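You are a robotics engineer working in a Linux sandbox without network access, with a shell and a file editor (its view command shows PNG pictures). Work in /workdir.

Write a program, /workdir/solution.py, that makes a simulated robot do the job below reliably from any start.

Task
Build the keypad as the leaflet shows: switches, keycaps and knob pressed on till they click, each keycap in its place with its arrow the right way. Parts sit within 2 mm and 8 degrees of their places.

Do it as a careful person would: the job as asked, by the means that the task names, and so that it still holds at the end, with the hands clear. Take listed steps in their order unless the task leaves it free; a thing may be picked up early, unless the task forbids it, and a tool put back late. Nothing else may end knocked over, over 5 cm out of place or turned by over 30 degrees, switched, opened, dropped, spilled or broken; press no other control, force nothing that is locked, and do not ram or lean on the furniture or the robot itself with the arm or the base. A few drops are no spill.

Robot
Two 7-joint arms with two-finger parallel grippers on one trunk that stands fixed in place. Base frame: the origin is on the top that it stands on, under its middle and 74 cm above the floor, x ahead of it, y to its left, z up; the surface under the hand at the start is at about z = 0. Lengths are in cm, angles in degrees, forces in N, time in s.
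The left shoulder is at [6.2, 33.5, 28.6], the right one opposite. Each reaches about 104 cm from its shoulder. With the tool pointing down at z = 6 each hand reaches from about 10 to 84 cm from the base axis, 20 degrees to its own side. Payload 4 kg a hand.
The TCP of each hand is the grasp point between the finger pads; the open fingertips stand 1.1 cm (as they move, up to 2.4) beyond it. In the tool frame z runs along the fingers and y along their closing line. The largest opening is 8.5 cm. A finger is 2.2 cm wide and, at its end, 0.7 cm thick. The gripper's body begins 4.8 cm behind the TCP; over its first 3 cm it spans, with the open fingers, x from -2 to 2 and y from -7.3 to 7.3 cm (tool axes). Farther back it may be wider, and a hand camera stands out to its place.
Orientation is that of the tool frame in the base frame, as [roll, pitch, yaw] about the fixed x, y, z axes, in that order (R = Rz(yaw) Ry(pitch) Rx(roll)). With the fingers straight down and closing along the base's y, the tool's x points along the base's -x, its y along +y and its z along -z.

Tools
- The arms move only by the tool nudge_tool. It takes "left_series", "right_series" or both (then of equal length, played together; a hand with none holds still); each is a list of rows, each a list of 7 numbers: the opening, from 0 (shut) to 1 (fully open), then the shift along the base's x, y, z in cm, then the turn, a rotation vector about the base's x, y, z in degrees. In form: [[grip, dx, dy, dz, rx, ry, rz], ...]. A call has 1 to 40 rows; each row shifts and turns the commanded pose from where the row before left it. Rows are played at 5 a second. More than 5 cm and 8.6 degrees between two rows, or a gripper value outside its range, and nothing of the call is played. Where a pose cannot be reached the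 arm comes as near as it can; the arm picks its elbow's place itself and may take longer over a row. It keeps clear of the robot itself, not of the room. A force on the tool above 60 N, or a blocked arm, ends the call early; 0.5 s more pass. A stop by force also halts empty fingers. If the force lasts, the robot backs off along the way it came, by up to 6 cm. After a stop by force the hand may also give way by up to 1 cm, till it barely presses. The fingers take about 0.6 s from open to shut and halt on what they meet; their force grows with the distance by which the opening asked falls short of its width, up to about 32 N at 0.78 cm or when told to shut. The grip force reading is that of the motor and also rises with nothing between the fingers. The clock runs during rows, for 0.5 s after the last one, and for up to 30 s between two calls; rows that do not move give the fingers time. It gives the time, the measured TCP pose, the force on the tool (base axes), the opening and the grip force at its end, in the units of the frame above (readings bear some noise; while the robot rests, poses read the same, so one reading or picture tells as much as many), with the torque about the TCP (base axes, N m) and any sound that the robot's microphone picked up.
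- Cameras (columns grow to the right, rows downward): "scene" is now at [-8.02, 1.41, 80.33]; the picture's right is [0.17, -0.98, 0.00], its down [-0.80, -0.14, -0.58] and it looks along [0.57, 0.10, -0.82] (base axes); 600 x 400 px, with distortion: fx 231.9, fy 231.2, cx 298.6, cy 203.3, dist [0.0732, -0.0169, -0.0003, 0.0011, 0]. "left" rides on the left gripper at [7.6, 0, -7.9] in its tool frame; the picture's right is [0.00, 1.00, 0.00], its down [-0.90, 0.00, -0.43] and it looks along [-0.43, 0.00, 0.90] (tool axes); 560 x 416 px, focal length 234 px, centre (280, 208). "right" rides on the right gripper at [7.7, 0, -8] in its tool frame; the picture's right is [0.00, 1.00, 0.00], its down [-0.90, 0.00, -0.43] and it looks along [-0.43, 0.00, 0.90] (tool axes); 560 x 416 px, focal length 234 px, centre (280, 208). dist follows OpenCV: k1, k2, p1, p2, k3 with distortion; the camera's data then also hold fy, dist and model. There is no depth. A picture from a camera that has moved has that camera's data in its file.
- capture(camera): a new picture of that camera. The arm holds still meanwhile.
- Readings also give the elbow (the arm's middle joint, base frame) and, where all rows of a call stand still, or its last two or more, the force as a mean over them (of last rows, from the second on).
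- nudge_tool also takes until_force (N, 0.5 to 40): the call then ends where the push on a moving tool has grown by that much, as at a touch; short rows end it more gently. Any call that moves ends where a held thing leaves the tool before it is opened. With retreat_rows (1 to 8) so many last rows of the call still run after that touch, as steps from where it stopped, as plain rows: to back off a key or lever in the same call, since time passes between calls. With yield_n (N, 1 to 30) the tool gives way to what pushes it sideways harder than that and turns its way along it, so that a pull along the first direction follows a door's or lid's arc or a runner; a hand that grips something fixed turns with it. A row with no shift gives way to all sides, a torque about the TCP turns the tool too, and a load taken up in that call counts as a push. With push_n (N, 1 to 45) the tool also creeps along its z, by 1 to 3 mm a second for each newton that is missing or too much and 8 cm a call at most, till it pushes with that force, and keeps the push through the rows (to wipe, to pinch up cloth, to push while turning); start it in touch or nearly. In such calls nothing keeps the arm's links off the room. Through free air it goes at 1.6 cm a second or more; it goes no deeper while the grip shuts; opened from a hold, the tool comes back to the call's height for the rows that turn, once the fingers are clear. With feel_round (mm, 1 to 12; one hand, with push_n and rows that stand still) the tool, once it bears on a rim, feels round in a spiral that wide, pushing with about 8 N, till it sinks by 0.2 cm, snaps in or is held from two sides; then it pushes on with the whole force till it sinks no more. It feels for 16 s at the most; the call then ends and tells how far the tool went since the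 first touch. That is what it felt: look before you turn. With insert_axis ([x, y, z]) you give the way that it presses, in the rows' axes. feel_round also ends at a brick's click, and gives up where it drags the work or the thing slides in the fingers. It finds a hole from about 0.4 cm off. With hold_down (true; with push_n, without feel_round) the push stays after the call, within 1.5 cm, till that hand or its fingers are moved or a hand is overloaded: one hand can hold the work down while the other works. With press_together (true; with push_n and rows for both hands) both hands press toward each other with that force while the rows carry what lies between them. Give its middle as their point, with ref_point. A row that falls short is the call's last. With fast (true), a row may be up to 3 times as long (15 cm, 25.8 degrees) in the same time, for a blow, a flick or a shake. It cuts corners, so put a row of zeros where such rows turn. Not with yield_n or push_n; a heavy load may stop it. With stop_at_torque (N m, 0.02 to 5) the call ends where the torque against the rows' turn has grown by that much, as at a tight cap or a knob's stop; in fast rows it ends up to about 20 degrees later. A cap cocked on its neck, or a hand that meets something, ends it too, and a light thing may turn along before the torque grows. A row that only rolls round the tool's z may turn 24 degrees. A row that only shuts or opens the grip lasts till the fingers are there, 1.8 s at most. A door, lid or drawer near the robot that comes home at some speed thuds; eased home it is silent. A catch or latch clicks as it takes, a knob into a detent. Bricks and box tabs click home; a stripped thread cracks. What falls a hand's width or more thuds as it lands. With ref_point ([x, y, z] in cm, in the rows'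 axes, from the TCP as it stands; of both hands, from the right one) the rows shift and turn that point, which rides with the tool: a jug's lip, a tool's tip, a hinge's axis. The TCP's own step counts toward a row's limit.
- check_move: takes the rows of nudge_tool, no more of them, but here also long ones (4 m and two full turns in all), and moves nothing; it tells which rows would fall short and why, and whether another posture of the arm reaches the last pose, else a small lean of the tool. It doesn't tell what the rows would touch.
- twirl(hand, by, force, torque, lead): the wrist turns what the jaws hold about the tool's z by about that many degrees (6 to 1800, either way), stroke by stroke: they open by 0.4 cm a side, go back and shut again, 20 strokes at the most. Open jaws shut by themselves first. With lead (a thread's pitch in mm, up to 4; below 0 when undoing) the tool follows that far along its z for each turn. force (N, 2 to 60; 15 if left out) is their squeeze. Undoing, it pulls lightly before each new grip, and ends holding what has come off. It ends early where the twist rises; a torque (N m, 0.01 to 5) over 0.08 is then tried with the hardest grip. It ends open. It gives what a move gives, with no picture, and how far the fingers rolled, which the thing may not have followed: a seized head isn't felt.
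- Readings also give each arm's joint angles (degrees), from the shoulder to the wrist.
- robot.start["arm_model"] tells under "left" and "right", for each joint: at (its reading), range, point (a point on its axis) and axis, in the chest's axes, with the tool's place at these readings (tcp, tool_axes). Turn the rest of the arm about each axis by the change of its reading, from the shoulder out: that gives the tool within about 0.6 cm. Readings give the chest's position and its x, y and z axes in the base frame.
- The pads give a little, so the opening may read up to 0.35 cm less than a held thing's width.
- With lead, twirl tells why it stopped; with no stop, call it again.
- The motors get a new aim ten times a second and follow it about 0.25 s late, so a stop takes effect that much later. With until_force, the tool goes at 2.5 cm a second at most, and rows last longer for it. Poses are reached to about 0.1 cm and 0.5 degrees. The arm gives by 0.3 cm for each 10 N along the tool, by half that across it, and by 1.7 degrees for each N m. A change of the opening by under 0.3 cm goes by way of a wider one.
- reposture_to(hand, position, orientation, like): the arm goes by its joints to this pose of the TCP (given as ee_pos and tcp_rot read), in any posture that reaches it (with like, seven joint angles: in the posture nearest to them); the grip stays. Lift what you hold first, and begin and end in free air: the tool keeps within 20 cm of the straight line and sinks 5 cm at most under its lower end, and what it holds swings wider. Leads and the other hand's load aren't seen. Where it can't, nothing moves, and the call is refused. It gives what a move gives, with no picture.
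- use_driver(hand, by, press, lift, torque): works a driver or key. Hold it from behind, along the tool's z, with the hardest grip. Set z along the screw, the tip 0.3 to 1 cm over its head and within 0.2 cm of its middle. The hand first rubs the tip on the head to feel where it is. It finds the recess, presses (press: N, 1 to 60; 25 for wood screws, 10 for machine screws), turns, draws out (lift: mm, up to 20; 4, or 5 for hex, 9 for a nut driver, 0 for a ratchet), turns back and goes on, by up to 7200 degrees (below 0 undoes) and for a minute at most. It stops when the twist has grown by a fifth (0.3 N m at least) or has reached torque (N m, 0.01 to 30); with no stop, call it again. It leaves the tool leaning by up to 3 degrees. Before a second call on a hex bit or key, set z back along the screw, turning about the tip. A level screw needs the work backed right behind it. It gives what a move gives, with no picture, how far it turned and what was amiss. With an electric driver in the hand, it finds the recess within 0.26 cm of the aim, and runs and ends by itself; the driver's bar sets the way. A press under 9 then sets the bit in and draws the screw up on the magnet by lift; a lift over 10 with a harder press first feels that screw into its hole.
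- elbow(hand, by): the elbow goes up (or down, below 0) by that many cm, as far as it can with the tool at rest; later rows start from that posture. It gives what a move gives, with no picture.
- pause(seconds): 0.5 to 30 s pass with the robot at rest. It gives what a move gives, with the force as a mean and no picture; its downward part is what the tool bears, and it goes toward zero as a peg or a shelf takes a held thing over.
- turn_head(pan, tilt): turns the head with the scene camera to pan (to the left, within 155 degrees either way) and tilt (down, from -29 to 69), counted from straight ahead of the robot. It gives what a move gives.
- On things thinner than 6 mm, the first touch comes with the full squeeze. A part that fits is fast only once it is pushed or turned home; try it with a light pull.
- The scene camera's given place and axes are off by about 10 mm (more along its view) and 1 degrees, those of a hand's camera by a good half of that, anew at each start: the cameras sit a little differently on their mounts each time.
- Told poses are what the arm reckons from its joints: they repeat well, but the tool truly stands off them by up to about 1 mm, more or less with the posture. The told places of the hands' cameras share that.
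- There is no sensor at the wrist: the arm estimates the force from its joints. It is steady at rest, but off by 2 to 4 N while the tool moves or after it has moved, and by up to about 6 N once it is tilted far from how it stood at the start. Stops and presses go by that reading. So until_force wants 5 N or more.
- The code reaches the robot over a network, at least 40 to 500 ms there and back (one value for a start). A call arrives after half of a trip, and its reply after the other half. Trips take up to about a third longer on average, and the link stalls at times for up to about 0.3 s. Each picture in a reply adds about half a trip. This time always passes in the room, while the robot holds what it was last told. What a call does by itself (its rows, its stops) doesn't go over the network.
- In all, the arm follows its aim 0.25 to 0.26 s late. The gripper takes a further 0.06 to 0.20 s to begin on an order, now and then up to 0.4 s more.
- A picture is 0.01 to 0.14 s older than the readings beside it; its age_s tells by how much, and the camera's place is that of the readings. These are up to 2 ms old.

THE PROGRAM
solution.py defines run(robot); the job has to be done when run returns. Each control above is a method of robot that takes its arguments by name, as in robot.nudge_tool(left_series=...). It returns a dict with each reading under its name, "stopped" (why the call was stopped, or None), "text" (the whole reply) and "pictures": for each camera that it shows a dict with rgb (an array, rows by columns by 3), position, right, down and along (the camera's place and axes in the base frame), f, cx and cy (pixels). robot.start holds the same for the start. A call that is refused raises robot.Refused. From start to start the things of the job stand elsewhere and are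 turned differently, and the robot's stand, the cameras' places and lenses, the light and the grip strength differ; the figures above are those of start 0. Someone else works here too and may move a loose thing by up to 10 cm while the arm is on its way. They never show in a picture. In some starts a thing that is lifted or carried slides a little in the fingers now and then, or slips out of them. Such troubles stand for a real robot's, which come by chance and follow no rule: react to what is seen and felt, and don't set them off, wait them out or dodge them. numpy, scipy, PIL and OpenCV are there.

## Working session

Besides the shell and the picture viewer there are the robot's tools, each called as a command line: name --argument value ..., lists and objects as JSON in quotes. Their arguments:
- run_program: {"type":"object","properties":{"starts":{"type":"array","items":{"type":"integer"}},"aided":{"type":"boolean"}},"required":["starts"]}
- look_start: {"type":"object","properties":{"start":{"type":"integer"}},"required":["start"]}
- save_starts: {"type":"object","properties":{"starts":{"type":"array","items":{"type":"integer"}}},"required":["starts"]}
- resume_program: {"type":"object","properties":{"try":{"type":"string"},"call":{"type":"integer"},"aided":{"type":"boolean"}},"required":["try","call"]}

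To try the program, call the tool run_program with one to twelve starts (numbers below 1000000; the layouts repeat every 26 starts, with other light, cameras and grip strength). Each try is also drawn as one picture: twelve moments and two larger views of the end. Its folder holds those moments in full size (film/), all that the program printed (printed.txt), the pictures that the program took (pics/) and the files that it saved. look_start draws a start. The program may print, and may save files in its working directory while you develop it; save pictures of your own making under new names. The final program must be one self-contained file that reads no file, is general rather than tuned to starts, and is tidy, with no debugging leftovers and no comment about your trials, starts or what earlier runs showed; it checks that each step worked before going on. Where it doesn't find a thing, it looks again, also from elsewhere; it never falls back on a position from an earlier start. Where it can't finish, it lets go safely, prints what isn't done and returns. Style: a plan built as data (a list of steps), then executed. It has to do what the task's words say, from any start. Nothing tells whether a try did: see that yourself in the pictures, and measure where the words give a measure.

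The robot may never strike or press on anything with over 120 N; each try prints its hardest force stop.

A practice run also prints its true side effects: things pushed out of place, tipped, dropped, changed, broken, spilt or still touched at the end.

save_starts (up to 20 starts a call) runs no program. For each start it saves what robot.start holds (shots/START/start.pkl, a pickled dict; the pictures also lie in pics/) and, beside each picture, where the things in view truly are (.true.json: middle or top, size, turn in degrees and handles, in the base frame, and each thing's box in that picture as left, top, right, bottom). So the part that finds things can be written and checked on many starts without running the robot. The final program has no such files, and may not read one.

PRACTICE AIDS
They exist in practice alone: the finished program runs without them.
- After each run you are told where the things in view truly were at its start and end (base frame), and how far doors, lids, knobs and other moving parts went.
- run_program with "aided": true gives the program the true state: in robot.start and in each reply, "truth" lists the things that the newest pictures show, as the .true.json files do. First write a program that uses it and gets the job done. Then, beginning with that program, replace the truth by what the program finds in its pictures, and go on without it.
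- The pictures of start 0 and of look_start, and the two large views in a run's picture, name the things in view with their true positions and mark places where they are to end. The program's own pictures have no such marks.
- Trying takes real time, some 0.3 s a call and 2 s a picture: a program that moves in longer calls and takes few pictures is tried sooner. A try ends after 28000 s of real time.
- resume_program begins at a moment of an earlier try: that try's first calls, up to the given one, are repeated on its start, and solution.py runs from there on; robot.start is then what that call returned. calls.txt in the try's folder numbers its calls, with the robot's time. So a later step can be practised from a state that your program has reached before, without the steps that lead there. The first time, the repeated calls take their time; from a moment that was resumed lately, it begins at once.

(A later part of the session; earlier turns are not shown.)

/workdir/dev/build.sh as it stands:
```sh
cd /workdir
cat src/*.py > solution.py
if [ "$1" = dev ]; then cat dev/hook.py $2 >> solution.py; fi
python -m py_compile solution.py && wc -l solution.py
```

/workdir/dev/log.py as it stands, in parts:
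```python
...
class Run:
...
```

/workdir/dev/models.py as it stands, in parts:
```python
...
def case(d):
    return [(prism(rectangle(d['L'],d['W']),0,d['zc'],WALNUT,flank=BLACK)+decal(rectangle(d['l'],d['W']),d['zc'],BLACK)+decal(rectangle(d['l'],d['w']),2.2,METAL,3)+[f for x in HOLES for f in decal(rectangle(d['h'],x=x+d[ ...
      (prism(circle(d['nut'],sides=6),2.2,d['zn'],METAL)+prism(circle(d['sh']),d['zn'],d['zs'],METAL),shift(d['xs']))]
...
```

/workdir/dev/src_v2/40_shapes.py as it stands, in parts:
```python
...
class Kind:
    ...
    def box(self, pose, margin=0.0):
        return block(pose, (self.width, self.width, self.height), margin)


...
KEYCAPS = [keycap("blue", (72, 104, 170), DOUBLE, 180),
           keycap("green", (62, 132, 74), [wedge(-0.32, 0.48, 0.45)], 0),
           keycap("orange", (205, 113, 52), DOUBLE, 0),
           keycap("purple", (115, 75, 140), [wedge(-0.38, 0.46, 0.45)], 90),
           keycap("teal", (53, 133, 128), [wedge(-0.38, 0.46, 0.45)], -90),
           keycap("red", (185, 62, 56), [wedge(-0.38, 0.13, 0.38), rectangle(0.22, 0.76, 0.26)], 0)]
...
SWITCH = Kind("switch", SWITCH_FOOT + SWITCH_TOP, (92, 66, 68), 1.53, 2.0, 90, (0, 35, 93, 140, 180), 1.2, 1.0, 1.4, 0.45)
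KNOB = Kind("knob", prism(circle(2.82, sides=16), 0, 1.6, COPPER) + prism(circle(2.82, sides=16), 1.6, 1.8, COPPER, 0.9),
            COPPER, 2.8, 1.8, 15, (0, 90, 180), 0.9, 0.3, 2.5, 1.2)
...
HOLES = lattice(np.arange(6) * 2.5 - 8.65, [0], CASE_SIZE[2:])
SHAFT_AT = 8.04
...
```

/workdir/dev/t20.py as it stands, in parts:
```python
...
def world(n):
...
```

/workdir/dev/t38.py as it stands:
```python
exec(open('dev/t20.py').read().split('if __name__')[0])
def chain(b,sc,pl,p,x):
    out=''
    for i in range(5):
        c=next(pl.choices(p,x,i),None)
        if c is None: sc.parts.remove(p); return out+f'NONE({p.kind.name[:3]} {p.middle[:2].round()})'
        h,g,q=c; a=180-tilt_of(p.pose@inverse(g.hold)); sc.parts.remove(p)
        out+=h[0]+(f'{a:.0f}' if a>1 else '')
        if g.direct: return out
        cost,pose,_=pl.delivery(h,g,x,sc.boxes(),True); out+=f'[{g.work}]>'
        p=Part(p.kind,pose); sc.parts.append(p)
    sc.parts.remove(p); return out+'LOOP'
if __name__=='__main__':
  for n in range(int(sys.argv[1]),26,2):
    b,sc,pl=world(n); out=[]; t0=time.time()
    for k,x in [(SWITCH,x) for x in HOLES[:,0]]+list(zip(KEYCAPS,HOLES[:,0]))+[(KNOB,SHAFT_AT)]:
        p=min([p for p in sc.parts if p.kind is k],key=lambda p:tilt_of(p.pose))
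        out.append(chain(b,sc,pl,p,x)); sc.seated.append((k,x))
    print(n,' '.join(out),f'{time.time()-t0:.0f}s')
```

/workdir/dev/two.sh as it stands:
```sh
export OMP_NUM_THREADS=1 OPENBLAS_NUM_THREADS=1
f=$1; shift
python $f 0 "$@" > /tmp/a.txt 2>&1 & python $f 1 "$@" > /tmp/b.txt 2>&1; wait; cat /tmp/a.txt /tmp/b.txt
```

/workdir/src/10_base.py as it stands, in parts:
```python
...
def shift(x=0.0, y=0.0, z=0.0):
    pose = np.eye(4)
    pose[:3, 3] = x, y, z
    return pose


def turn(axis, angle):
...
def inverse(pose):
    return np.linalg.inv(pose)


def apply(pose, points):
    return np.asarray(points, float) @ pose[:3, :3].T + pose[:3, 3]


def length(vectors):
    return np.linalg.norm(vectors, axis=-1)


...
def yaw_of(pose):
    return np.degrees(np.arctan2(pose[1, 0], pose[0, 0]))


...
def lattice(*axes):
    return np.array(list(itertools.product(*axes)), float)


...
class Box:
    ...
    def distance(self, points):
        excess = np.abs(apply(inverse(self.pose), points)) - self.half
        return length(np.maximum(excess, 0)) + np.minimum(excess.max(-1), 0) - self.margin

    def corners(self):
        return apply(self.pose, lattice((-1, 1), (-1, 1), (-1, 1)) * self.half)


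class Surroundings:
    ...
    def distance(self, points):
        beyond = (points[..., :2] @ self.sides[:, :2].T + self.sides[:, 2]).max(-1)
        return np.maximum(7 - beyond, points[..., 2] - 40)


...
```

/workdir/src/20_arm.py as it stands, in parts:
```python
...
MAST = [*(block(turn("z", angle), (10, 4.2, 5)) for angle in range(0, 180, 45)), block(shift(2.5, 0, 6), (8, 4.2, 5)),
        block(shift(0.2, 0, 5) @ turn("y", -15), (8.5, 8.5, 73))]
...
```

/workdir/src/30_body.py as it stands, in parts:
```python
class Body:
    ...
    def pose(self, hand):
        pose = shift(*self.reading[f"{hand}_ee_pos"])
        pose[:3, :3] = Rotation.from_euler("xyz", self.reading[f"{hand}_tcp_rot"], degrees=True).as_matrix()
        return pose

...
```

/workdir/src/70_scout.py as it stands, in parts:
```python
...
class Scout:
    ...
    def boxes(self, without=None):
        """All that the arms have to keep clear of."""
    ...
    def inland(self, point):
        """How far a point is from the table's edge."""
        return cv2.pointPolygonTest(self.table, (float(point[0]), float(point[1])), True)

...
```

resume_program --try "017_start62" --call 293 --aided true

```text
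start 62: the program ran to its end; ended at 640 s after 75 calls; force stops 0; side effects: none; picture: runs/019_start62/film.png
truly, at the start (base frame, cm): keypad case middle [39.8, 1.7, 1.9], turned 146.0 degrees; key switch middle [71.2, -15.4, 1.0], turned -45.0 degrees; blue keycap middle [9.3, 10.9, 0.6], turned 34.0 degrees; key switch middle [58.3, -8.0, 1.0], turned 26.0 degrees; green keycap middle [38.6, 16.8, 0.6], turned -38.0 degrees; key switch middle [50.1, -17.7, 1.0], turned 115.0 degrees; orange keycap middle [12.5, 13.6, 0.6], turned -104.0 degrees; key switch middle [60.0, -34.3, 1.0], turned 162.0 degrees; purple keycap middle [26.0, 16.3, 0.6], turned -81.0 degrees; key switch middle [52.0, -34.5, 1.0], turned 40.0 degrees; teal keycap middle [22.7, 19.8, 0.6], turned -61.0 degrees; key switch middle [54.7, -23.3, 1.0], turned 18.0 degrees; red keycap middle [20.3, 8.9, 0.6], turned 19.0 degrees; copper knob middle [29.9, -0.6, 0.9], turned -27.0 degrees; leaflet middle [26.5, -22.8, 13.3], turned 148.0 degrees
truly, at the end (base frame, cm): keypad case middle [39.8, 1.7, 1.9], turned 146.0 degrees; key switch middle [42.9, -0.4, 2.4], turned -33.0 degrees; blue keycap middle [47.0, -3.1, 3.2], turned 146.0 degrees; key switch middle [40.8, 1.0, 2.4], turned 147.0 degrees; green keycap middle [38.6, 16.8, 0.6], turned -38.0 degrees; key switch middle [45.0, -1.7, 2.4], turned 147.0 degrees; orange keycap middle [12.5, 13.6, 0.6], turned -104.0 degrees; key switch middle [36.6, 3.8, 2.4], turned 56.0 degrees; purple keycap middle [26.0, 16.3, 0.6], turned -81.0 degrees; key switch middle [38.7, 2.4, 2.4], turned 57.0 degrees; teal keycap middle [22.7, 19.8, 0.6], turned -61.0 degrees; key switch middle [47.0, -3.1, 2.4], turned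 147.0 degrees; red keycap middle [20.3, 8.9, 0.6], turned 19.0 degrees; copper knob middle [29.9, -0.6, 0.9], turned -27.0 degrees; leaflet middle [26.5, -22.8, 13.3], turned 148.0 degrees
True
```

```bash
cd /workdir && cut -c1-170 runs/019_start62/log.txt | head -30; cat > dev/t42.py <<'EOF'
exec(open('dev/log.py').read())
for d in sorted(sum([glob.glob(f'/workdir/runs/{p}_*') for p in sys.argv[1:]],[])):
    r=Run(d); last={}; out=[]
    for n,c in enumerate(r.caps):
        for x in c['truth']:
            k=x['name']
            if 'centre' not in x or 'switch' in k: continue
            p=np.r_[x['centre'],x['yaw']]
            if k in last and 1.5<length(p[:2]-last[k][:2])<11 and abs(p[2]-last[k][2])<0.1 and (p[2]<2 or 'leaf' in k) and not(c['held'] or r.caps[n-1]['held']): out.append(f'{k} v{n} {last[k]}->{p}')
            last[k]=p
    if out: print(r.start,out[:3])
EOF
python dev/t42.py 016 017
cat > dev/t43.py <<'EOF'
exec(open('dev/t38.py').read().split('\nif __name__')[0])
rg=np.random.default_rng(int(sys.argv[2]) if len(sys.argv)>2 else 0); tot=0
def jolt(pose): 
    a=rg.uniform(0,7); d=rg.uniform(5,10); return shift(d*np.cos(a),d*np.sin(a))@shift(*pose[:3,3])@turn('z',rg.uniform(-35,35))@shift(*-pose[:3,3])@pose
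def free(pts,boxes,b): return min(box.distance(pts).min() for box in boxes+MAST)>0.5 and min(length(pts[:,:2]-c.shoulder[:2]).min() for c in b.chains.values())>6
for n in range(int(sys.argv[1]),26,2):
    for rep in range(5):
        b,sc,pl=world(n)
        i=rg.integers(6); k,x=[(KEYCAPS[i],HOLES[i,0]),(KEYCAPS[i],HOLES[i,0]),(KEYCAPS[5*(i%2)],HOLES[5*(i%2),0]),(KNOB,SHAFT_AT),(SWITCH,HOLES[i,0])][rep]
        sc.seated=[(SWITCH,y) for y in HOLES[:,0] if k is not SWITCH or y<x]+[(c,y) for c,y in zip(KEYCAPS,HOLES[:,0]) if y<x and k is not SWITCH]
        p=[p for p in sc.parts if p.kind is k]; p=p[rg.integers(len(p))]; sc.doubt=0
        for _ in range(50):
            if rep in(2,3):
                q=jolt(sc.case); pts=apply(q,lattice(np.linspace(-11.5,11.5,12),(-2.6,2.6),(0.3,2)))
                B=sc.boxes(); B=B[1:6]+[o.kind.box(o.pose) for o in sc.parts if o.kind is not SWITCH]
                if free(pts,B,b) and min(map(sc.inland,pts))>0: sc.case=q; break
            else:
                q=jolt(p.pose)
                if free(k.corners(q),sc.boxes(p)[1:],b) and sc.inland(q[:3,3])>0: p.pose=q; break
        sc.doubt=0.9; tot+=1; at=p.middle; out=chain(b,sc,pl,p,x)
        if 'NONE' in out or 'LOOP' in out: print(n,rep,k.name,x,at,'case',sc.case[:2,3],round(yaw_of(sc.case)),'in leaflet',apply(inverse(sc.leaflet),[at,apply(sc.case,(x,0,0))])[:,:2].round(1).tolist(),out)
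print(tot)
EOF
time sh dev/two.sh dev/t43.py
```

```text
[517 c293] MOUNT blue keycap -8.65 cpu 0
[521 c296] look_round v0 [39.85  1.71] 16 cpu 1
[544 c302]  inspect v2 [6.8 4.  1. ] ['blue k [6.45 3.61 0.6 ] y70 t0 s0.95 true-est [ 0.05 -0.01  0.  ] yaw 70.0 tilt 0']
[553 c307]   pinpoint v3 pick [0.01 0.01 0.01] blue k [6.46 3.59 0.6 ] y70 t0 s0.89 true-est [0.04 0.01 0.  ] yaw 70.0 tilt 0
[562 c314]   picked right work 7 tilt 15 15 op 1.96 [-0.18  0.    2.28]
[574 c322]   feel [-18.51   0.54   0.27] y-146.4 t0.0 F[0.2, -0.1, 0.7]
[577 c326]   felt None [-18.53   0.57  -0.01] y-146.4 t0.1 F[-0.2, -1.2, 2.9] []
[577 c326]   let go [-18.53   0.57  -0.01] y-146.4 t0.1 F[-0.2, -1.2, 2.9]
[594 c335]  inspect v6 [55.   -8.98  0.59] ['blue k [54.98 -8.94  0.6 ] y-0 t0 s0.97 true-est [ 0.02 -0.06  0.  ] yaw 0.0 tilt 0']
[602 c340]   pinpoint v7 pick [0. 0. 0.] blue k [54.98 -8.94  0.6 ] y-0 t0 s0.93 true-est [ 0.02 -0.06  0.  ] yaw 0.0 tilt 0
[610 c347]   picked right work 0 tilt 0 0 op 1.96 [ 0.   -0.    2.05]
[619 c350]   hold v8 v9 slid 0.00 true [-0.04 -0.01 -0.03] tilt 1
[619 c350]   case True [39.85  1.7   0.  ] 146.53 [([39.8, 1.7, 1.9], 146.0)]
[623 c354]   hold v8 v10 slid 0.04 true [-0.05 -0.08  0.  ] tilt 1
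[626 c356]   let go [-8.59 -0.03  2.71] y-0.1 t0.1 F[-1.3, -2.0, 0.8]
[629 c360]   case True [39.84  1.7   0.  ] 146.47 [([39.8, 1.7, 1.9], 146.0)]
[629 c360]   pinpoint v11 secure [-0.03  0.06  0.03] blue k [47.1  -3.14  3.2 ] y146 t0 s0.89 true-est [-0.1  -0.06  0.1 ] yaw 146.0 tilt 0
[634 c363]   feel [-8.71 -0.05  4.48] y-0.1 t179.5 F[-0.4, 0.7, 0.6]
[638 c366]     nudge_tool stopped None heard snap
[638 c366]   felt None [-8.69 -0.07  3.79] y-0.1 t179.6 F[-2.5, -0.8, 8.6] ['snap']
27 ['keypad case v6 [ 21.9   9.2   1.9 -19. ]->[ 27.7   6.3   1.9 -19. ]']
29 ['copper knob v98 [  69.2  -16.9    0.9 -121. ]->[  61.1  -12.1    0.9 -121. ]']
39 ['orange keycap v84 [ 91.3   1.6   0.6 -77. ]->[ 90.8   7.    0.6 -21. ]', 'orange keycap v85 [ 90.8   7.    0.6 -21. ]->[ 90.5  10.    0.6 -22. ]']
65
65Traceback (most recent call last):
  File "/workdir/dev/t42.py", line 8, in <module>
    p=np.r_[x['centre'],x['yaw']]
                        ~^^^^^^^
KeyError: 'yaw'

real	2m31.028s
user	4m55.571s
sys	0m0.960s
```

```bash
cd /workdir && sh dev/build.sh dev && cp -r src dev/src_v3
```

```text
1730 solution.py
```

run_program --starts '[69,70,72,73,74,75,56,61,83,94,65,55]' --aided true

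```text
start 69: the program ran to its end; ended at 997 s after 560 calls; force stops 0; side effects: none; picture: runs/020_start69/film.png
truly, at the start (base frame, cm): keypad case middle [50.3, 6.2, 1.9], turned 34.0 degrees; key switch middle [75.3, -15.4, 1.0], turned -35.0 degrees; blue keycap middle [13.6, 16.7, 0.6], turned 65.0 degrees; key switch middle [56.5, -6.1, 1.0], turned -6.0 degrees; green keycap middle [32.9, 23.8, 0.6], turned 75.0 degrees; key switch middle [42.9, -13.6, 1.0], turned -109.0 degrees; orange keycap middle [5.2, 16.6, 0.6], turned -43.0 degrees; key switch middle [63.1, -27.7, 1.8], turned 135.0 degrees; purple keycap middle [25.4, 16.7, 0.6], turned -21.0 degrees; key switch middle [48.8, -34.5, 1.0], turned -109.0 degrees; teal keycap middle [21.2, 4.0, 0.6], turned 60.0 degrees; key switch middle [52.2, -17.5, 1.0], turned -170.0 degrees; red keycap middle [26.0, 0.4, 0.6], turned -25.0 degrees; copper knob middle [39.9, 12.9, 0.9], turned -176.0 degrees; leaflet middle [23.8, -23.1, 13.3], turned 139.0 degrees
truly, at the end (base frame, cm): keypad case middle [50.3, 6.2, 1.9], turned 34.0 degrees; blue keycap middle [43.1, 1.3, 3.2], turned 35.0 degrees; key switch middle [49.3, 5.6, 2.4], turned 125.0 degrees; green keycap middle [45.2, 2.7, 3.2], turned 34.0 degrees; orange keycap middle [47.3, 4.1, 3.2], turned 35.0 degrees; purple keycap middle [49.3, 5.6, 3.2], turned 35.0 degrees; teal keycap middle [51.4, 7.0, 3.2], turned 35.0 degrees; red keycap middle [53.5, 8.4, 3.2], turned 34.0 degrees; copper knob middle [56.9, 10.7, 3.4], turned 74.0 degrees
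The keypad is built.
t 997 real 984 pics 103

start 70: the program ran to its end; ended at 1283 s after 602 calls; force stops 0; side effects: none; picture: runs/020_start70/film.png
truly, at the start (base frame, cm): keypad case middle [52.9, 0.6, 1.9], turned -69.0 degrees; key switch middle [68.3, -22.4, 1.0], turned 68.0 degrees; blue keycap middle [36.7, 13.7, 0.6], turned -143.0 degrees; key switch middle [59.4, -29.2, 1.0], turned 156.0 degrees; green keycap middle [53.8, 23.5, 0.6], turned 152.0 degrees; key switch middle [65.0, -16.3, 1.0], turned -93.0 degrees; orange keycap middle [33.9, 28.7, 0.6], turned -90.0 degrees; key switch middle [33.0, -32.8, 1.0], turned -94.0 degrees; purple keycap middle [55.2, 33.9, 0.6], turned 154.0 degrees; key switch middle [45.1, -30.0, 1.8], turned 90.0 degrees; teal keycap middle [58.2, 29.0, 0.6], turned -12.0 degrees; key switch middle [45.1, -25.8, 1.8], turned 90.0 degrees; red keycap middle [46.9, 20.0, 0.6], turned 106.0 degrees; copper knob middle [35.4, 6.4, 0.9], turned 61.0 degrees; leaflet middle [18.5, -0.7, 13.3], turned 92.0 degrees
truly, at the end (base frame, cm): keypad case middle [52.9, 0.7, 1.9], turned -69.0 degrees; blue keycap middle [49.8, 8.8, 3.2], turned -69.0 degrees; green keycap middle [50.7, 6.5, 3.2], turned -68.0 degrees; orange keycap middle [51.6, 4.1, 3.2], turned -68.0 degrees; purple keycap middle [52.5, 1.8, 3.2], turned -70.0 degrees; teal keycap middle [53.4, -0.5, 3.2], turned -70.0 degrees; red keycap middle [54.3, -2.9, 3.2], turned -70.0 degrees; copper knob middle [55.8, -6.7, 3.4], turned -158.0 degrees
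teal keycap onto switch 5: the teal keycap has slid in the fingers
The keypad is built.
t 1283 real 1345 pics 106

start 72: the program ran to its end; ended at 1264 s after 710 calls; force stops 0; side effects: none; picture: runs/020_start72/film.png
truly, at the start (base frame, cm): keypad case middle [57.6, 14.6, 1.9], turned -112.0 degrees; key switch middle [76.5, 31.0, 1.0], turned -45.0 degrees; blue keycap middle [37.2, 10.9, 0.6], turned 32.0 degrees; key switch middle [77.0, 22.8, 1.0], turned 119.0 degrees; green keycap middle [26.1, 13.7, 0.6], turned 136.0 degrees; key switch middle [61.4, 29.4, 1.0], turned 129.0 degrees; orange keycap middle [20.2, 23.2, 0.6], turned -168.0 degrees; key switch middle [89.2, 10.1, 1.8], turned -180.0 degrees; purple keycap middle [14.9, 16.9, 0.6], turned 163.0 degrees; key switch middle [85.0, 10.1, 1.8], turned -180.0 degrees; teal keycap middle [36.2, 15.6, 0.6], turned 15.0 degrees; key switch middle [70.4, -2.4, 1.0], turned -134.0 degrees; red keycap middle [29.2, 21.7, 0.6], turned 121.0 degrees; copper knob middle [41.1, 24.4, 0.9], turned 15.0 degrees; leaflet middle [42.6, -11.9, 13.3], turned 177.0 degrees
truly, at the end (base frame, cm): keypad case middle [57.5, 14.6, 1.9], turned -112.0 degrees; blue keycap middle [60.8, 22.6, 3.2], turned -112.0 degrees; green keycap middle [59.9, 20.3, 3.2], turned -113.0 degrees; orange keycap middle [59.0, 18.0, 3.2], turned -112.0 degrees; purple keycap middle [58.0, 15.7, 3.2], turned -113.0 degrees; teal keycap middle [57.1, 13.4, 3.2], turned -112.0 degrees; red keycap middle [56.1, 11.1, 3.2], turned -112.0 degrees; copper knob middle [54.5, 7.3, 3.4], turned 113.0 degrees
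The keypad is built.
t 1264 real 1337 pics 115

start 73: the program ran to its end; ended at 1074 s after 639 calls; force stops 0; side effects: none; picture: runs/020_start73/film.png
truly, at the start (base frame, cm): keypad case middle [46.5, -24.5, 1.9], turned -18.0 degrees; key switch middle [20.8, -14.3, 1.8], turned 0.0 degrees; blue keycap middle [80.7, -6.6, 0.6], turned -179.0 degrees; key switch middle [25.0, -14.3, 1.8], turned 0.0 degrees; green keycap middle [75.6, -22.5, 0.6], turned 16.0 degrees; key switch middle [32.5, -16.7, 0.9], turned 13.0 degrees; orange keycap middle [76.9, -17.2, 0.6], turned -84.0 degrees; key switch middle [21.4, -7.0, 1.0], turned 58.0 degrees; purple keycap middle [78.8, -13.0, 0.6], turned 31.0 degrees; key switch middle [41.1, -13.8, 1.0], turned 39.0 degrees; teal keycap middle [74.3, -26.3, 0.6], turned -90.0 degrees; key switch middle [37.0, -8.9, 1.0], turned 44.0 degrees; red keycap middle [63.2, -12.3, 0.6], turned 27.0 degrees; copper knob middle [65.6, -18.2, 0.9], turned 31.0 degrees; leaflet middle [60.1, 12.2, 13.3], turned 7.0 degrees
truly, at the end (base frame, cm): keypad case middle [46.5, -24.4, 1.9], turned -18.0 degrees; blue keycap middle [38.3, -21.7, 3.2], turned -16.0 degrees; green keycap middle [40.6, -22.5, 3.2], turned -18.0 degrees; orange keycap middle [43.0, -23.3, 3.2], turned -19.0 degrees; purple keycap middle [45.4, -24.1, 3.2], turned -18.0 degrees; teal keycap middle [47.8, -24.9, 3.2], turned -19.0 degrees; red keycap middle [50.1, -25.7, 3.2], turned -18.0 degrees; copper knob middle [54.0, -26.9, 3.4], turned 125.0 degrees
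knob onto the shaft: the knob has slid in the fingers
The keypad is built.
t 1074 real 1179 pics 109

start 74: the program ran to its end; ended at 1495 s after 751 calls; force stops 0; side effects: none; picture: runs/020_start74/film.png
truly, at the start (base frame, cm): keypad case middle [49.0, 2.2, 1.9], turned 40.0 degrees; key switch middle [35.5, -31.9, 1.0], turned 166.0 degrees; blue keycap middle [32.2, 40.4, 0.6], turned 92.0 degrees; key switch middle [30.8, -32.0, 1.0], turned 98.0 degrees; green keycap middle [47.2, 19.7, 0.6], turned 155.0 degrees; key switch middle [46.9, -18.2, 0.8], turned -111.0 degrees; orange keycap middle [41.4, 48.5, 0.6], turned 175.0 degrees; key switch middle [44.5, -43.2, 1.0], turned 117.0 degrees; purple keycap middle [60.7, 32.7, 0.6], turned 96.0 degrees; key switch middle [40.1, -25.0, 1.8], turned 90.0 degrees; teal keycap middle [29.5, 31.9, 0.6], turned -46.0 degrees; key switch middle [40.1, -20.8, 1.8], turned 90.0 degrees; red keycap middle [35.4, 19.0, 0.6], turned -159.0 degrees; copper knob middle [42.1, 16.1, 0.9], turned 3.0 degrees; leaflet middle [16.8, -1.0, 13.3], turned 91.0 degrees
truly, at the end (base frame, cm): keypad case middle [49.0, 2.2, 1.9], turned 40.0 degrees; blue keycap middle [42.4, -3.4, 3.2], turned 40.0 degrees; green keycap middle [44.3, -1.8, 3.2], turned 41.0 degrees; orange keycap middle [46.2, -0.2, 3.2], turned 40.0 degrees; purple keycap middle [48.1, 1.5, 3.2], turned 40.0 degrees; teal keycap middle [50.0, 3.1, 3.2], turned 39.0 degrees; red keycap middle [51.9, 4.7, 3.2], turned 41.0 degrees; copper knob middle [55.0, 7.3, 3.4], turned -107.0 degrees
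The keypad is built.
t 1495 real 1873 pics 138

start 75: the program ran to its end; ended at 1325 s after 603 calls; force stops 0; side effects: none; picture: runs/020_start75/film.png
truly, at the start (base frame, cm): keypad case middle [51.3, 3.1, 1.9], turned -115.0 degrees; key switch middle [66.1, -24.7, 1.8], turned 135.0 degrees; blue keycap middle [20.9, 22.0, 0.6], turned -127.0 degrees; key switch middle [73.7, -17.0, 1.0], turned -6.0 degrees; green keycap middle [41.4, 22.9, 0.6], turned 99.0 degrees; key switch middle [60.0, -1.6, 1.0], turned -127.0 degrees; orange keycap middle [4.3, 13.7, 0.6], turned 103.0 degrees; key switch middle [71.5, -30.8, 1.0], turned 60.0 degrees; purple keycap middle [12.8, 22.5, 0.6], turned 19.0 degrees; key switch middle [59.7, -10.7, 1.0], turned 155.0 degrees; teal keycap middle [24.5, 28.2, 0.6], turned 82.0 degrees; key switch middle [50.7, -21.1, 1.0], turned 42.0 degrees; red keycap middle [19.5, 7.7, 0.6], turned 125.0 degrees; copper knob middle [41.4, 9.5, 0.9], turned 116.0 degrees; leaflet middle [25.1, -21.4, 13.3], turned 145.0 degrees
truly, at the end (base frame, cm): keypad case middle [51.3, 3.1, 1.9], turned -115.0 degrees; key switch middle [55.1, 10.9, 2.4], turned 154.0 degrees; blue keycap middle [55.1, 10.9, 3.2], turned -116.0 degrees; key switch middle [50.8, 1.9, 2.4], turned 154.0 degrees; green keycap middle [54.0, 8.7, 3.2], turned -116.0 degrees; key switch middle [52.9, 6.4, 2.4], turned -26.0 degrees; orange keycap middle [52.9, 6.4, 3.2], turned -116.0 degrees; purple keycap middle [51.8, 4.2, 3.2], turned -115.0 degrees; key switch middle [51.8, 4.2, 2.4], turned 64.0 degrees; teal keycap middle [50.8, 1.9, 3.2], turned -116.0 degrees; red keycap middle [49.7, -0.4, 3.2], turned -116.0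 degrees; copper knob middle [47.9, -4.1, 3.4], turned 92.0 degrees
orange keycap onto switch 3: the fingers did not close on the orange keycap
The keypad is built.
t 1325 real 1406 pics 110

start 56: the program ran to its end; ended at 1075 s after 598 calls; force stops 0; side effects: none; picture: runs/020_start56/film.png
truly, at the start (base frame, cm): keypad case middle [40.6, 13.6, 1.9], turned 30.0 degrees; key switch middle [66.4, -10.7, 1.0], turned 100.0 degrees; blue keycap middle [15.5, 23.7, 0.6], turned -87.0 degrees; key switch middle [56.1, -14.6, 1.8], turned 135.0 degrees; green keycap middle [20.4, 19.2, 0.6], turned -4.0 degrees; key switch middle [55.5, -1.3, 1.0], turned -11.0 degrees; orange keycap middle [10.0, 20.5, 0.6], turned -108.0 degrees; key switch middle [56.1, -20.6, 1.8], turned 135.0 degrees; purple keycap middle [27.5, 35.7, 0.6], turned -69.0 degrees; key switch middle [53.1, -17.6, 1.8], turned 135.0 degrees; teal keycap middle [31.8, 26.0, 0.6], turned 95.0 degrees; key switch middle [45.7, -18.1, 1.0], turned -61.0 degrees; red keycap middle [11.5, 3.6, 0.6], turned 115.0 degrees; copper knob middle [25.9, 13.5, 0.9], turned 0.0 degrees; leaflet middle [26.9, -19.8, 13.3], turned 137.0 degrees
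truly, at the end (base frame, cm): keypad case middle [40.6, 13.6, 1.9], turned 30.0 degrees; blue keycap middle [33.0, 9.3, 3.2], turned 29.0 degrees; green keycap middle [35.2, 10.5, 3.2], turned 29.0 degrees; orange keycap middle [37.4, 11.8, 3.2], turned 30.0 degrees; purple keycap middle [39.5, 13.0, 3.2], turned 29.0 degrees; teal keycap middle [41.7, 14.2, 3.2], turned 30.0 degrees; red keycap middle [43.9, 15.5, 3.2], turned 30.0 degrees; copper knob middle [47.4, 17.5, 3.4], turned 51.0 degrees
knob onto the shaft: the fingers did not close on the knob
The keypad is built.
t 1075 real 1195 pics 108

start 61: the program ran to its end; ended at 1047 s after 618 calls; force stops 0; side effects: none; picture: runs/020_start61/film.png
truly, at the start (base frame, cm): keypad case middle [15.1, 3.3, 1.9], turned -113.0 degrees; key switch middle [17.8, 34.8, 1.0], turned 143.0 degrees; blue keycap middle [27.8, -28.3, 0.6], turned 33.0 degrees; key switch middle [20.7, 30.0, 1.8], turned -90.0 degrees; green keycap middle [28.6, -15.4, 0.6], turned 112.0 degrees; key switch middle [20.7, 25.8, 1.8], turned -90.0 degrees; orange keycap middle [18.6, -27.6, 0.6], turned 114.0 degrees; key switch middle [30.8, 36.0, 1.0], turned -65.0 degrees; purple keycap middle [29.4, -41.9, 0.6], turned -147.0 degrees; key switch middle [30.1, 30.0, 1.0], turned -19.0 degrees; teal keycap middle [23.7, -34.0, 0.6], turned 121.0 degrees; key switch middle [24.9, 25.8, 1.8], turned -90.0 degrees; red keycap middle [29.0, -23.9, 0.6], turned -97.0 degrees; copper knob middle [15.5, -14.4, 0.9], turned 81.0 degrees; leaflet middle [48.4, -11.2, 13.3], turned -104.0 degrees
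truly, at the end (base frame, cm): keypad case middle [15.2, 3.3, 1.9], turned -112.0 degrees; blue keycap middle [18.5, 11.3, 3.2], turned -112.0 degrees; green keycap middle [17.5, 9.0, 3.2], turned -113.0 degrees; orange keycap middle [16.6, 6.7, 3.2], turned -112.0 degrees; purple keycap middle [15.6, 4.4, 3.2], turned -112.0 degrees; teal keycap middle [14.7, 2.1, 3.2], turned -112.0 degrees; red keycap middle [13.7, -0.2, 3.2], turned -113.0 degrees; copper knob middle [12.2, -4.0, 3.4], turned 143.0 degrees
The keypad is built.
t 1047 real 1167 pics 104

start 83: the program ran to its end; ended at 1314 s after 782 calls; force stops 0; side effects: none; picture: runs/020_start83/film.png
truly, at the start (base frame, cm): keypad case middle [54.6, -5.0, 1.9], turned -31.0 degrees; key switch middle [44.3, -39.2, 1.8], turned 90.0 degrees; blue keycap middle [38.1, 26.1, 0.6], turned -28.0 degrees; key switch middle [44.0, -25.2, 0.8], turned -64.0 degrees; green keycap middle [53.1, 22.8, 0.6], turned 132.0 degrees; key switch middle [47.8, -17.4, 1.0], turned -111.0 degrees; orange keycap middle [32.1, 24.2, 0.6], turned -106.0 degrees; key switch middle [29.4, -28.3, 1.0], turned -118.0 degrees; purple keycap middle [41.7, 37.1, 0.6], turned 138.0 degrees; key switch middle [36.3, -33.5, 0.8], turned 165.0 degrees; teal keycap middle [43.3, 14.5, 0.6], turned -102.0 degrees; key switch middle [38.5, -25.6, 1.0], turned -65.0 degrees; red keycap middle [36.9, 10.2, 0.6], turned 39.0 degrees; copper knob middle [49.3, 6.7, 0.9], turned -25.0 degrees; leaflet middle [18.4, -1.7, 13.3], turned 95.0 degrees
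truly, at the end (base frame, cm): keypad case middle [48.0, -7.7, 1.9], turned -48.0 degrees; blue keycap middle [42.1, -1.2, 3.2], turned -48.0 degrees; green keycap middle [43.8, -3.1, 3.2], turned -47.0 degrees; orange keycap middle [45.5, -5.0, 3.2], turned -48.0 degrees; purple keycap middle [47.1, -6.8, 3.2], turned -46.0 degrees; teal keycap middle [48.8, -8.7, 3.2], turned -48.0 degrees; red keycap middle [50.5, -10.5, 3.2], turned -48.0 degrees; copper knob middle [53.2, -13.6, 3.4], turned -73.0 degrees
calibrate the left camera: the views of the case do not agree
switch into hole 1: the switch has slid in the fingers
The keypad is built.
t 1314 real 1611 pics 139

start 94: the program ran to its end; ended at 1298 s after 667 calls; force stops 0; side effects: none; picture: runs/020_start94/film.png
truly, at the start (base frame, cm): keypad case middle [50.1, 3.2, 1.9], turned -46.0 degrees; key switch middle [69.0, -19.3, 1.0], turned 46.0 degrees; blue keycap middle [14.8, 17.4, 0.6], turned 27.0 degrees; key switch middle [59.2, -11.4, 1.0], turned -163.0 degrees; green keycap middle [32.9, 5.5, 0.6], turned -37.0 degrees; key switch middle [65.0, -8.8, 1.0], turned 110.0 degrees; orange keycap middle [17.5, 33.0, 0.6], turned -158.0 degrees; key switch middle [48.5, -33.5, 1.0], turned 63.0 degrees; purple keycap middle [21.5, 26.5, 0.6], turned -40.0 degrees; key switch middle [54.3, -32.5, 1.0], turned 21.0 degrees; teal keycap middle [27.5, 16.9, 0.6], turned 45.0 degrees; key switch middle [55.5, -23.8, 0.8], turned 96.0 degrees; red keycap middle [36.9, 13.3, 0.6], turned 151.0 degrees; copper knob middle [24.4, 8.6, 0.9], turned 55.0 degrees; leaflet middle [25.4, -15.4, 13.3], turned 143.0 degrees
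truly, at the end (base frame, cm): keypad case middle [56.7, 7.6, 1.9], turned -47.0 degrees; blue keycap middle [50.8, 14.0, 3.2], turned -47.0 degrees; key switch middle [52.5, 12.2, 2.4], turned 133.0 degrees; green keycap middle [52.5, 12.2, 3.2], turned -47.0 degrees; key switch middle [54.2, 10.3, 2.4], turned 43.0 degrees; orange keycap middle [54.2, 10.3, 3.2], turned -47.0 degrees; purple keycap middle [55.9, 8.5, 3.2], turned -47.0 degrees; key switch middle [59.3, 4.9, 2.4], turned -137.0 degrees; teal keycap middle [57.6, 6.7, 3.2], turned -48.0 degrees; key switch middle [50.8, 14.0, 2.4], turned 133.0 degrees; red keycap middle [59.3, 4.9, 3.2], turned -48.0 degrees; copper knob middle [62.1, 1.8, 3.4], turned -147.0 degrees
calibrate the left camera: the views of the case do not agree
The keypad is built.
t 1298 real 1416 pics 115

start 65: the program ran to its end; ended at 1462 s after 823 calls; force stops 0; side effects: none; picture: runs/020_start65/film.png
truly, at the start (base frame, cm): keypad case middle [51.5, -27.7, 1.9], turned -44.0 degrees; key switch middle [7.8, -23.6, 1.0], turned -45.0 degrees; blue keycap middle [76.8, 1.3, 0.6], turned -83.0 degrees; key switch middle [30.7, -10.5, 1.0], turned 142.0 degrees; green keycap middle [58.1, -2.5, 0.6], turned -37.0 degrees; key switch middle [21.3, -23.2, 1.0], turned 83.0 degrees; orange keycap middle [91.3, 1.6, 0.6], turned -77.0 degrees; key switch middle [10.8, -10.1, 1.8], turned 0.0 degrees; purple keycap middle [72.6, -13.5, 0.6], turned 178.0 degrees; key switch middle [15.0, -10.1, 1.8], turned 0.0 degrees; teal keycap middle [76.3, -6.3, 0.6], turned -12.0 degrees; key switch middle [21.1, -6.7, 0.8], turned -110.0 degrees; red keycap middle [64.5, -6.0, 0.6], turned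 146.0 degrees; copper knob middle [58.5, -10.8, 0.9], turned -9.0 degrees; leaflet middle [44.6, 16.0, 13.3], turned -15.0 degrees
truly, at the end (base frame, cm): keypad case middle [51.5, -27.7, 1.9], turned -44.0 degrees; blue keycap middle [45.2, -21.7, 3.2], turned -44.0 degrees; green keycap middle [47.0, -23.4, 3.2], turned -44.0 degrees; orange keycap middle [48.8, -25.1, 3.2], turned -44.0 degrees; purple keycap middle [50.6, -26.9, 3.2], turned -44.0 degrees; teal keycap middle [52.4, -28.6, 3.2], turned -48.0 degrees; key switch middle [54.2, -30.3, 2.4], turned -44.0 degrees; red keycap middle [54.2, -30.3, 3.2], turned -44.0 degrees; copper knob middle [57.2, -33.2, 3.4], turned 127.0 degrees
switch into hole 3: the switch has slid in the fingers
switch into hole 6: stopped (right hand): the held thing left the tool; the commanded pose is now the measured one
The keypad is built.
t 1462 real 1701 pics 136

start 55: the program ran to its end; ended at 1442 s after 767 calls; force stops 0; side effects: none; picture: runs/020_start55/film.png
truly, at the start (base frame, cm): keypad case middle [54.2, -20.6, 1.9], turned 125.0 degrees; key switch middle [19.1, -7.5, 1.0], turned 71.0 degrees; blue keycap middle [77.8, -4.6, 0.6], turned -123.0 degrees; key switch middle [25.0, -14.3, 1.8], turned 0.0 degrees; green keycap middle [69.6, -23.9, 0.6], turned -160.0 degrees; key switch middle [44.4, -3.1, 1.0], turned -87.0 degrees; orange keycap middle [89.2, -12.9, 0.6], turned 152.0 degrees; key switch middle [12.2, -3.7, 1.0], turned 71.0 degrees; purple keycap middle [89.4, -8.1, 0.6], turned 68.0 degrees; key switch middle [27.2, 11.0, 1.0], turned 33.0 degrees; teal keycap middle [75.8, -25.8, 0.6], turned -57.0 degrees; key switch middle [37.2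, -9.4, 1.0], turned -145.0 degrees; red keycap middle [60.8, -5.9, 0.6], turned -133.0 degrees; copper knob middle [69.2, -17.0, 0.9], turned -122.0 degrees; leaflet middle [54.9, 14.2, 13.3], turned -4.0 degrees
truly, at the end (base frame, cm): keypad case middle [54.2, -20.6, 1.9], turned 125.0 degrees; blue keycap middle [59.2, -27.7, 3.2], turned 125.0 degrees; green keycap middle [57.8, -25.7, 3.2], turned 126.0 degrees; orange keycap middle [56.3, -23.6, 3.2], turned 124.0 degrees; purple keycap middle [54.9, -21.6, 3.2], turned 125.0 degrees; teal keycap middle [53.4, -19.6, 3.2], turned 124.0 degrees; red keycap middle [52.0, -17.5, 3.2], turned 126.0 degrees; copper knob middle [49.6, -14.2, 3.4], turned -89.0 degrees
switch into hole 1: stopped (right hand): the held thing left the tool; the commanded pose is now the measured one
switch into hole 6: the fingers did not close on the switch
switch into hole 6: the fingers did not close on the switch
blue keycap onto switch 1: the blue keycap has slid in the fingers
The keypad is built.
t 1442 real 1797 pics 128
```

```bash
cd /workdir && ls && cat dev/build.sh && wc -l src/*.py
```

```text
__pycache__
dev
pics
runs
shots
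solution.py
src
start0
cd /workdir
cat src/*.py > solution.py
if [ "$1" = dev ]; then cat dev/hook.py $2 >> solution.py; fi
python -m py_compile solution.py && wc -l solution.py
  115 src/10_base.py
  148 src/20_arm.py
  164 src/30_body.py
  122 src/40_shapes.py
  199 src/50_vision.py
  212 src/60_finding.py
  295 src/70_scout.py
  160 src/80_grasps.py
  195 src/85_build.py
   47 src/90_plan.py
 1657 total
```

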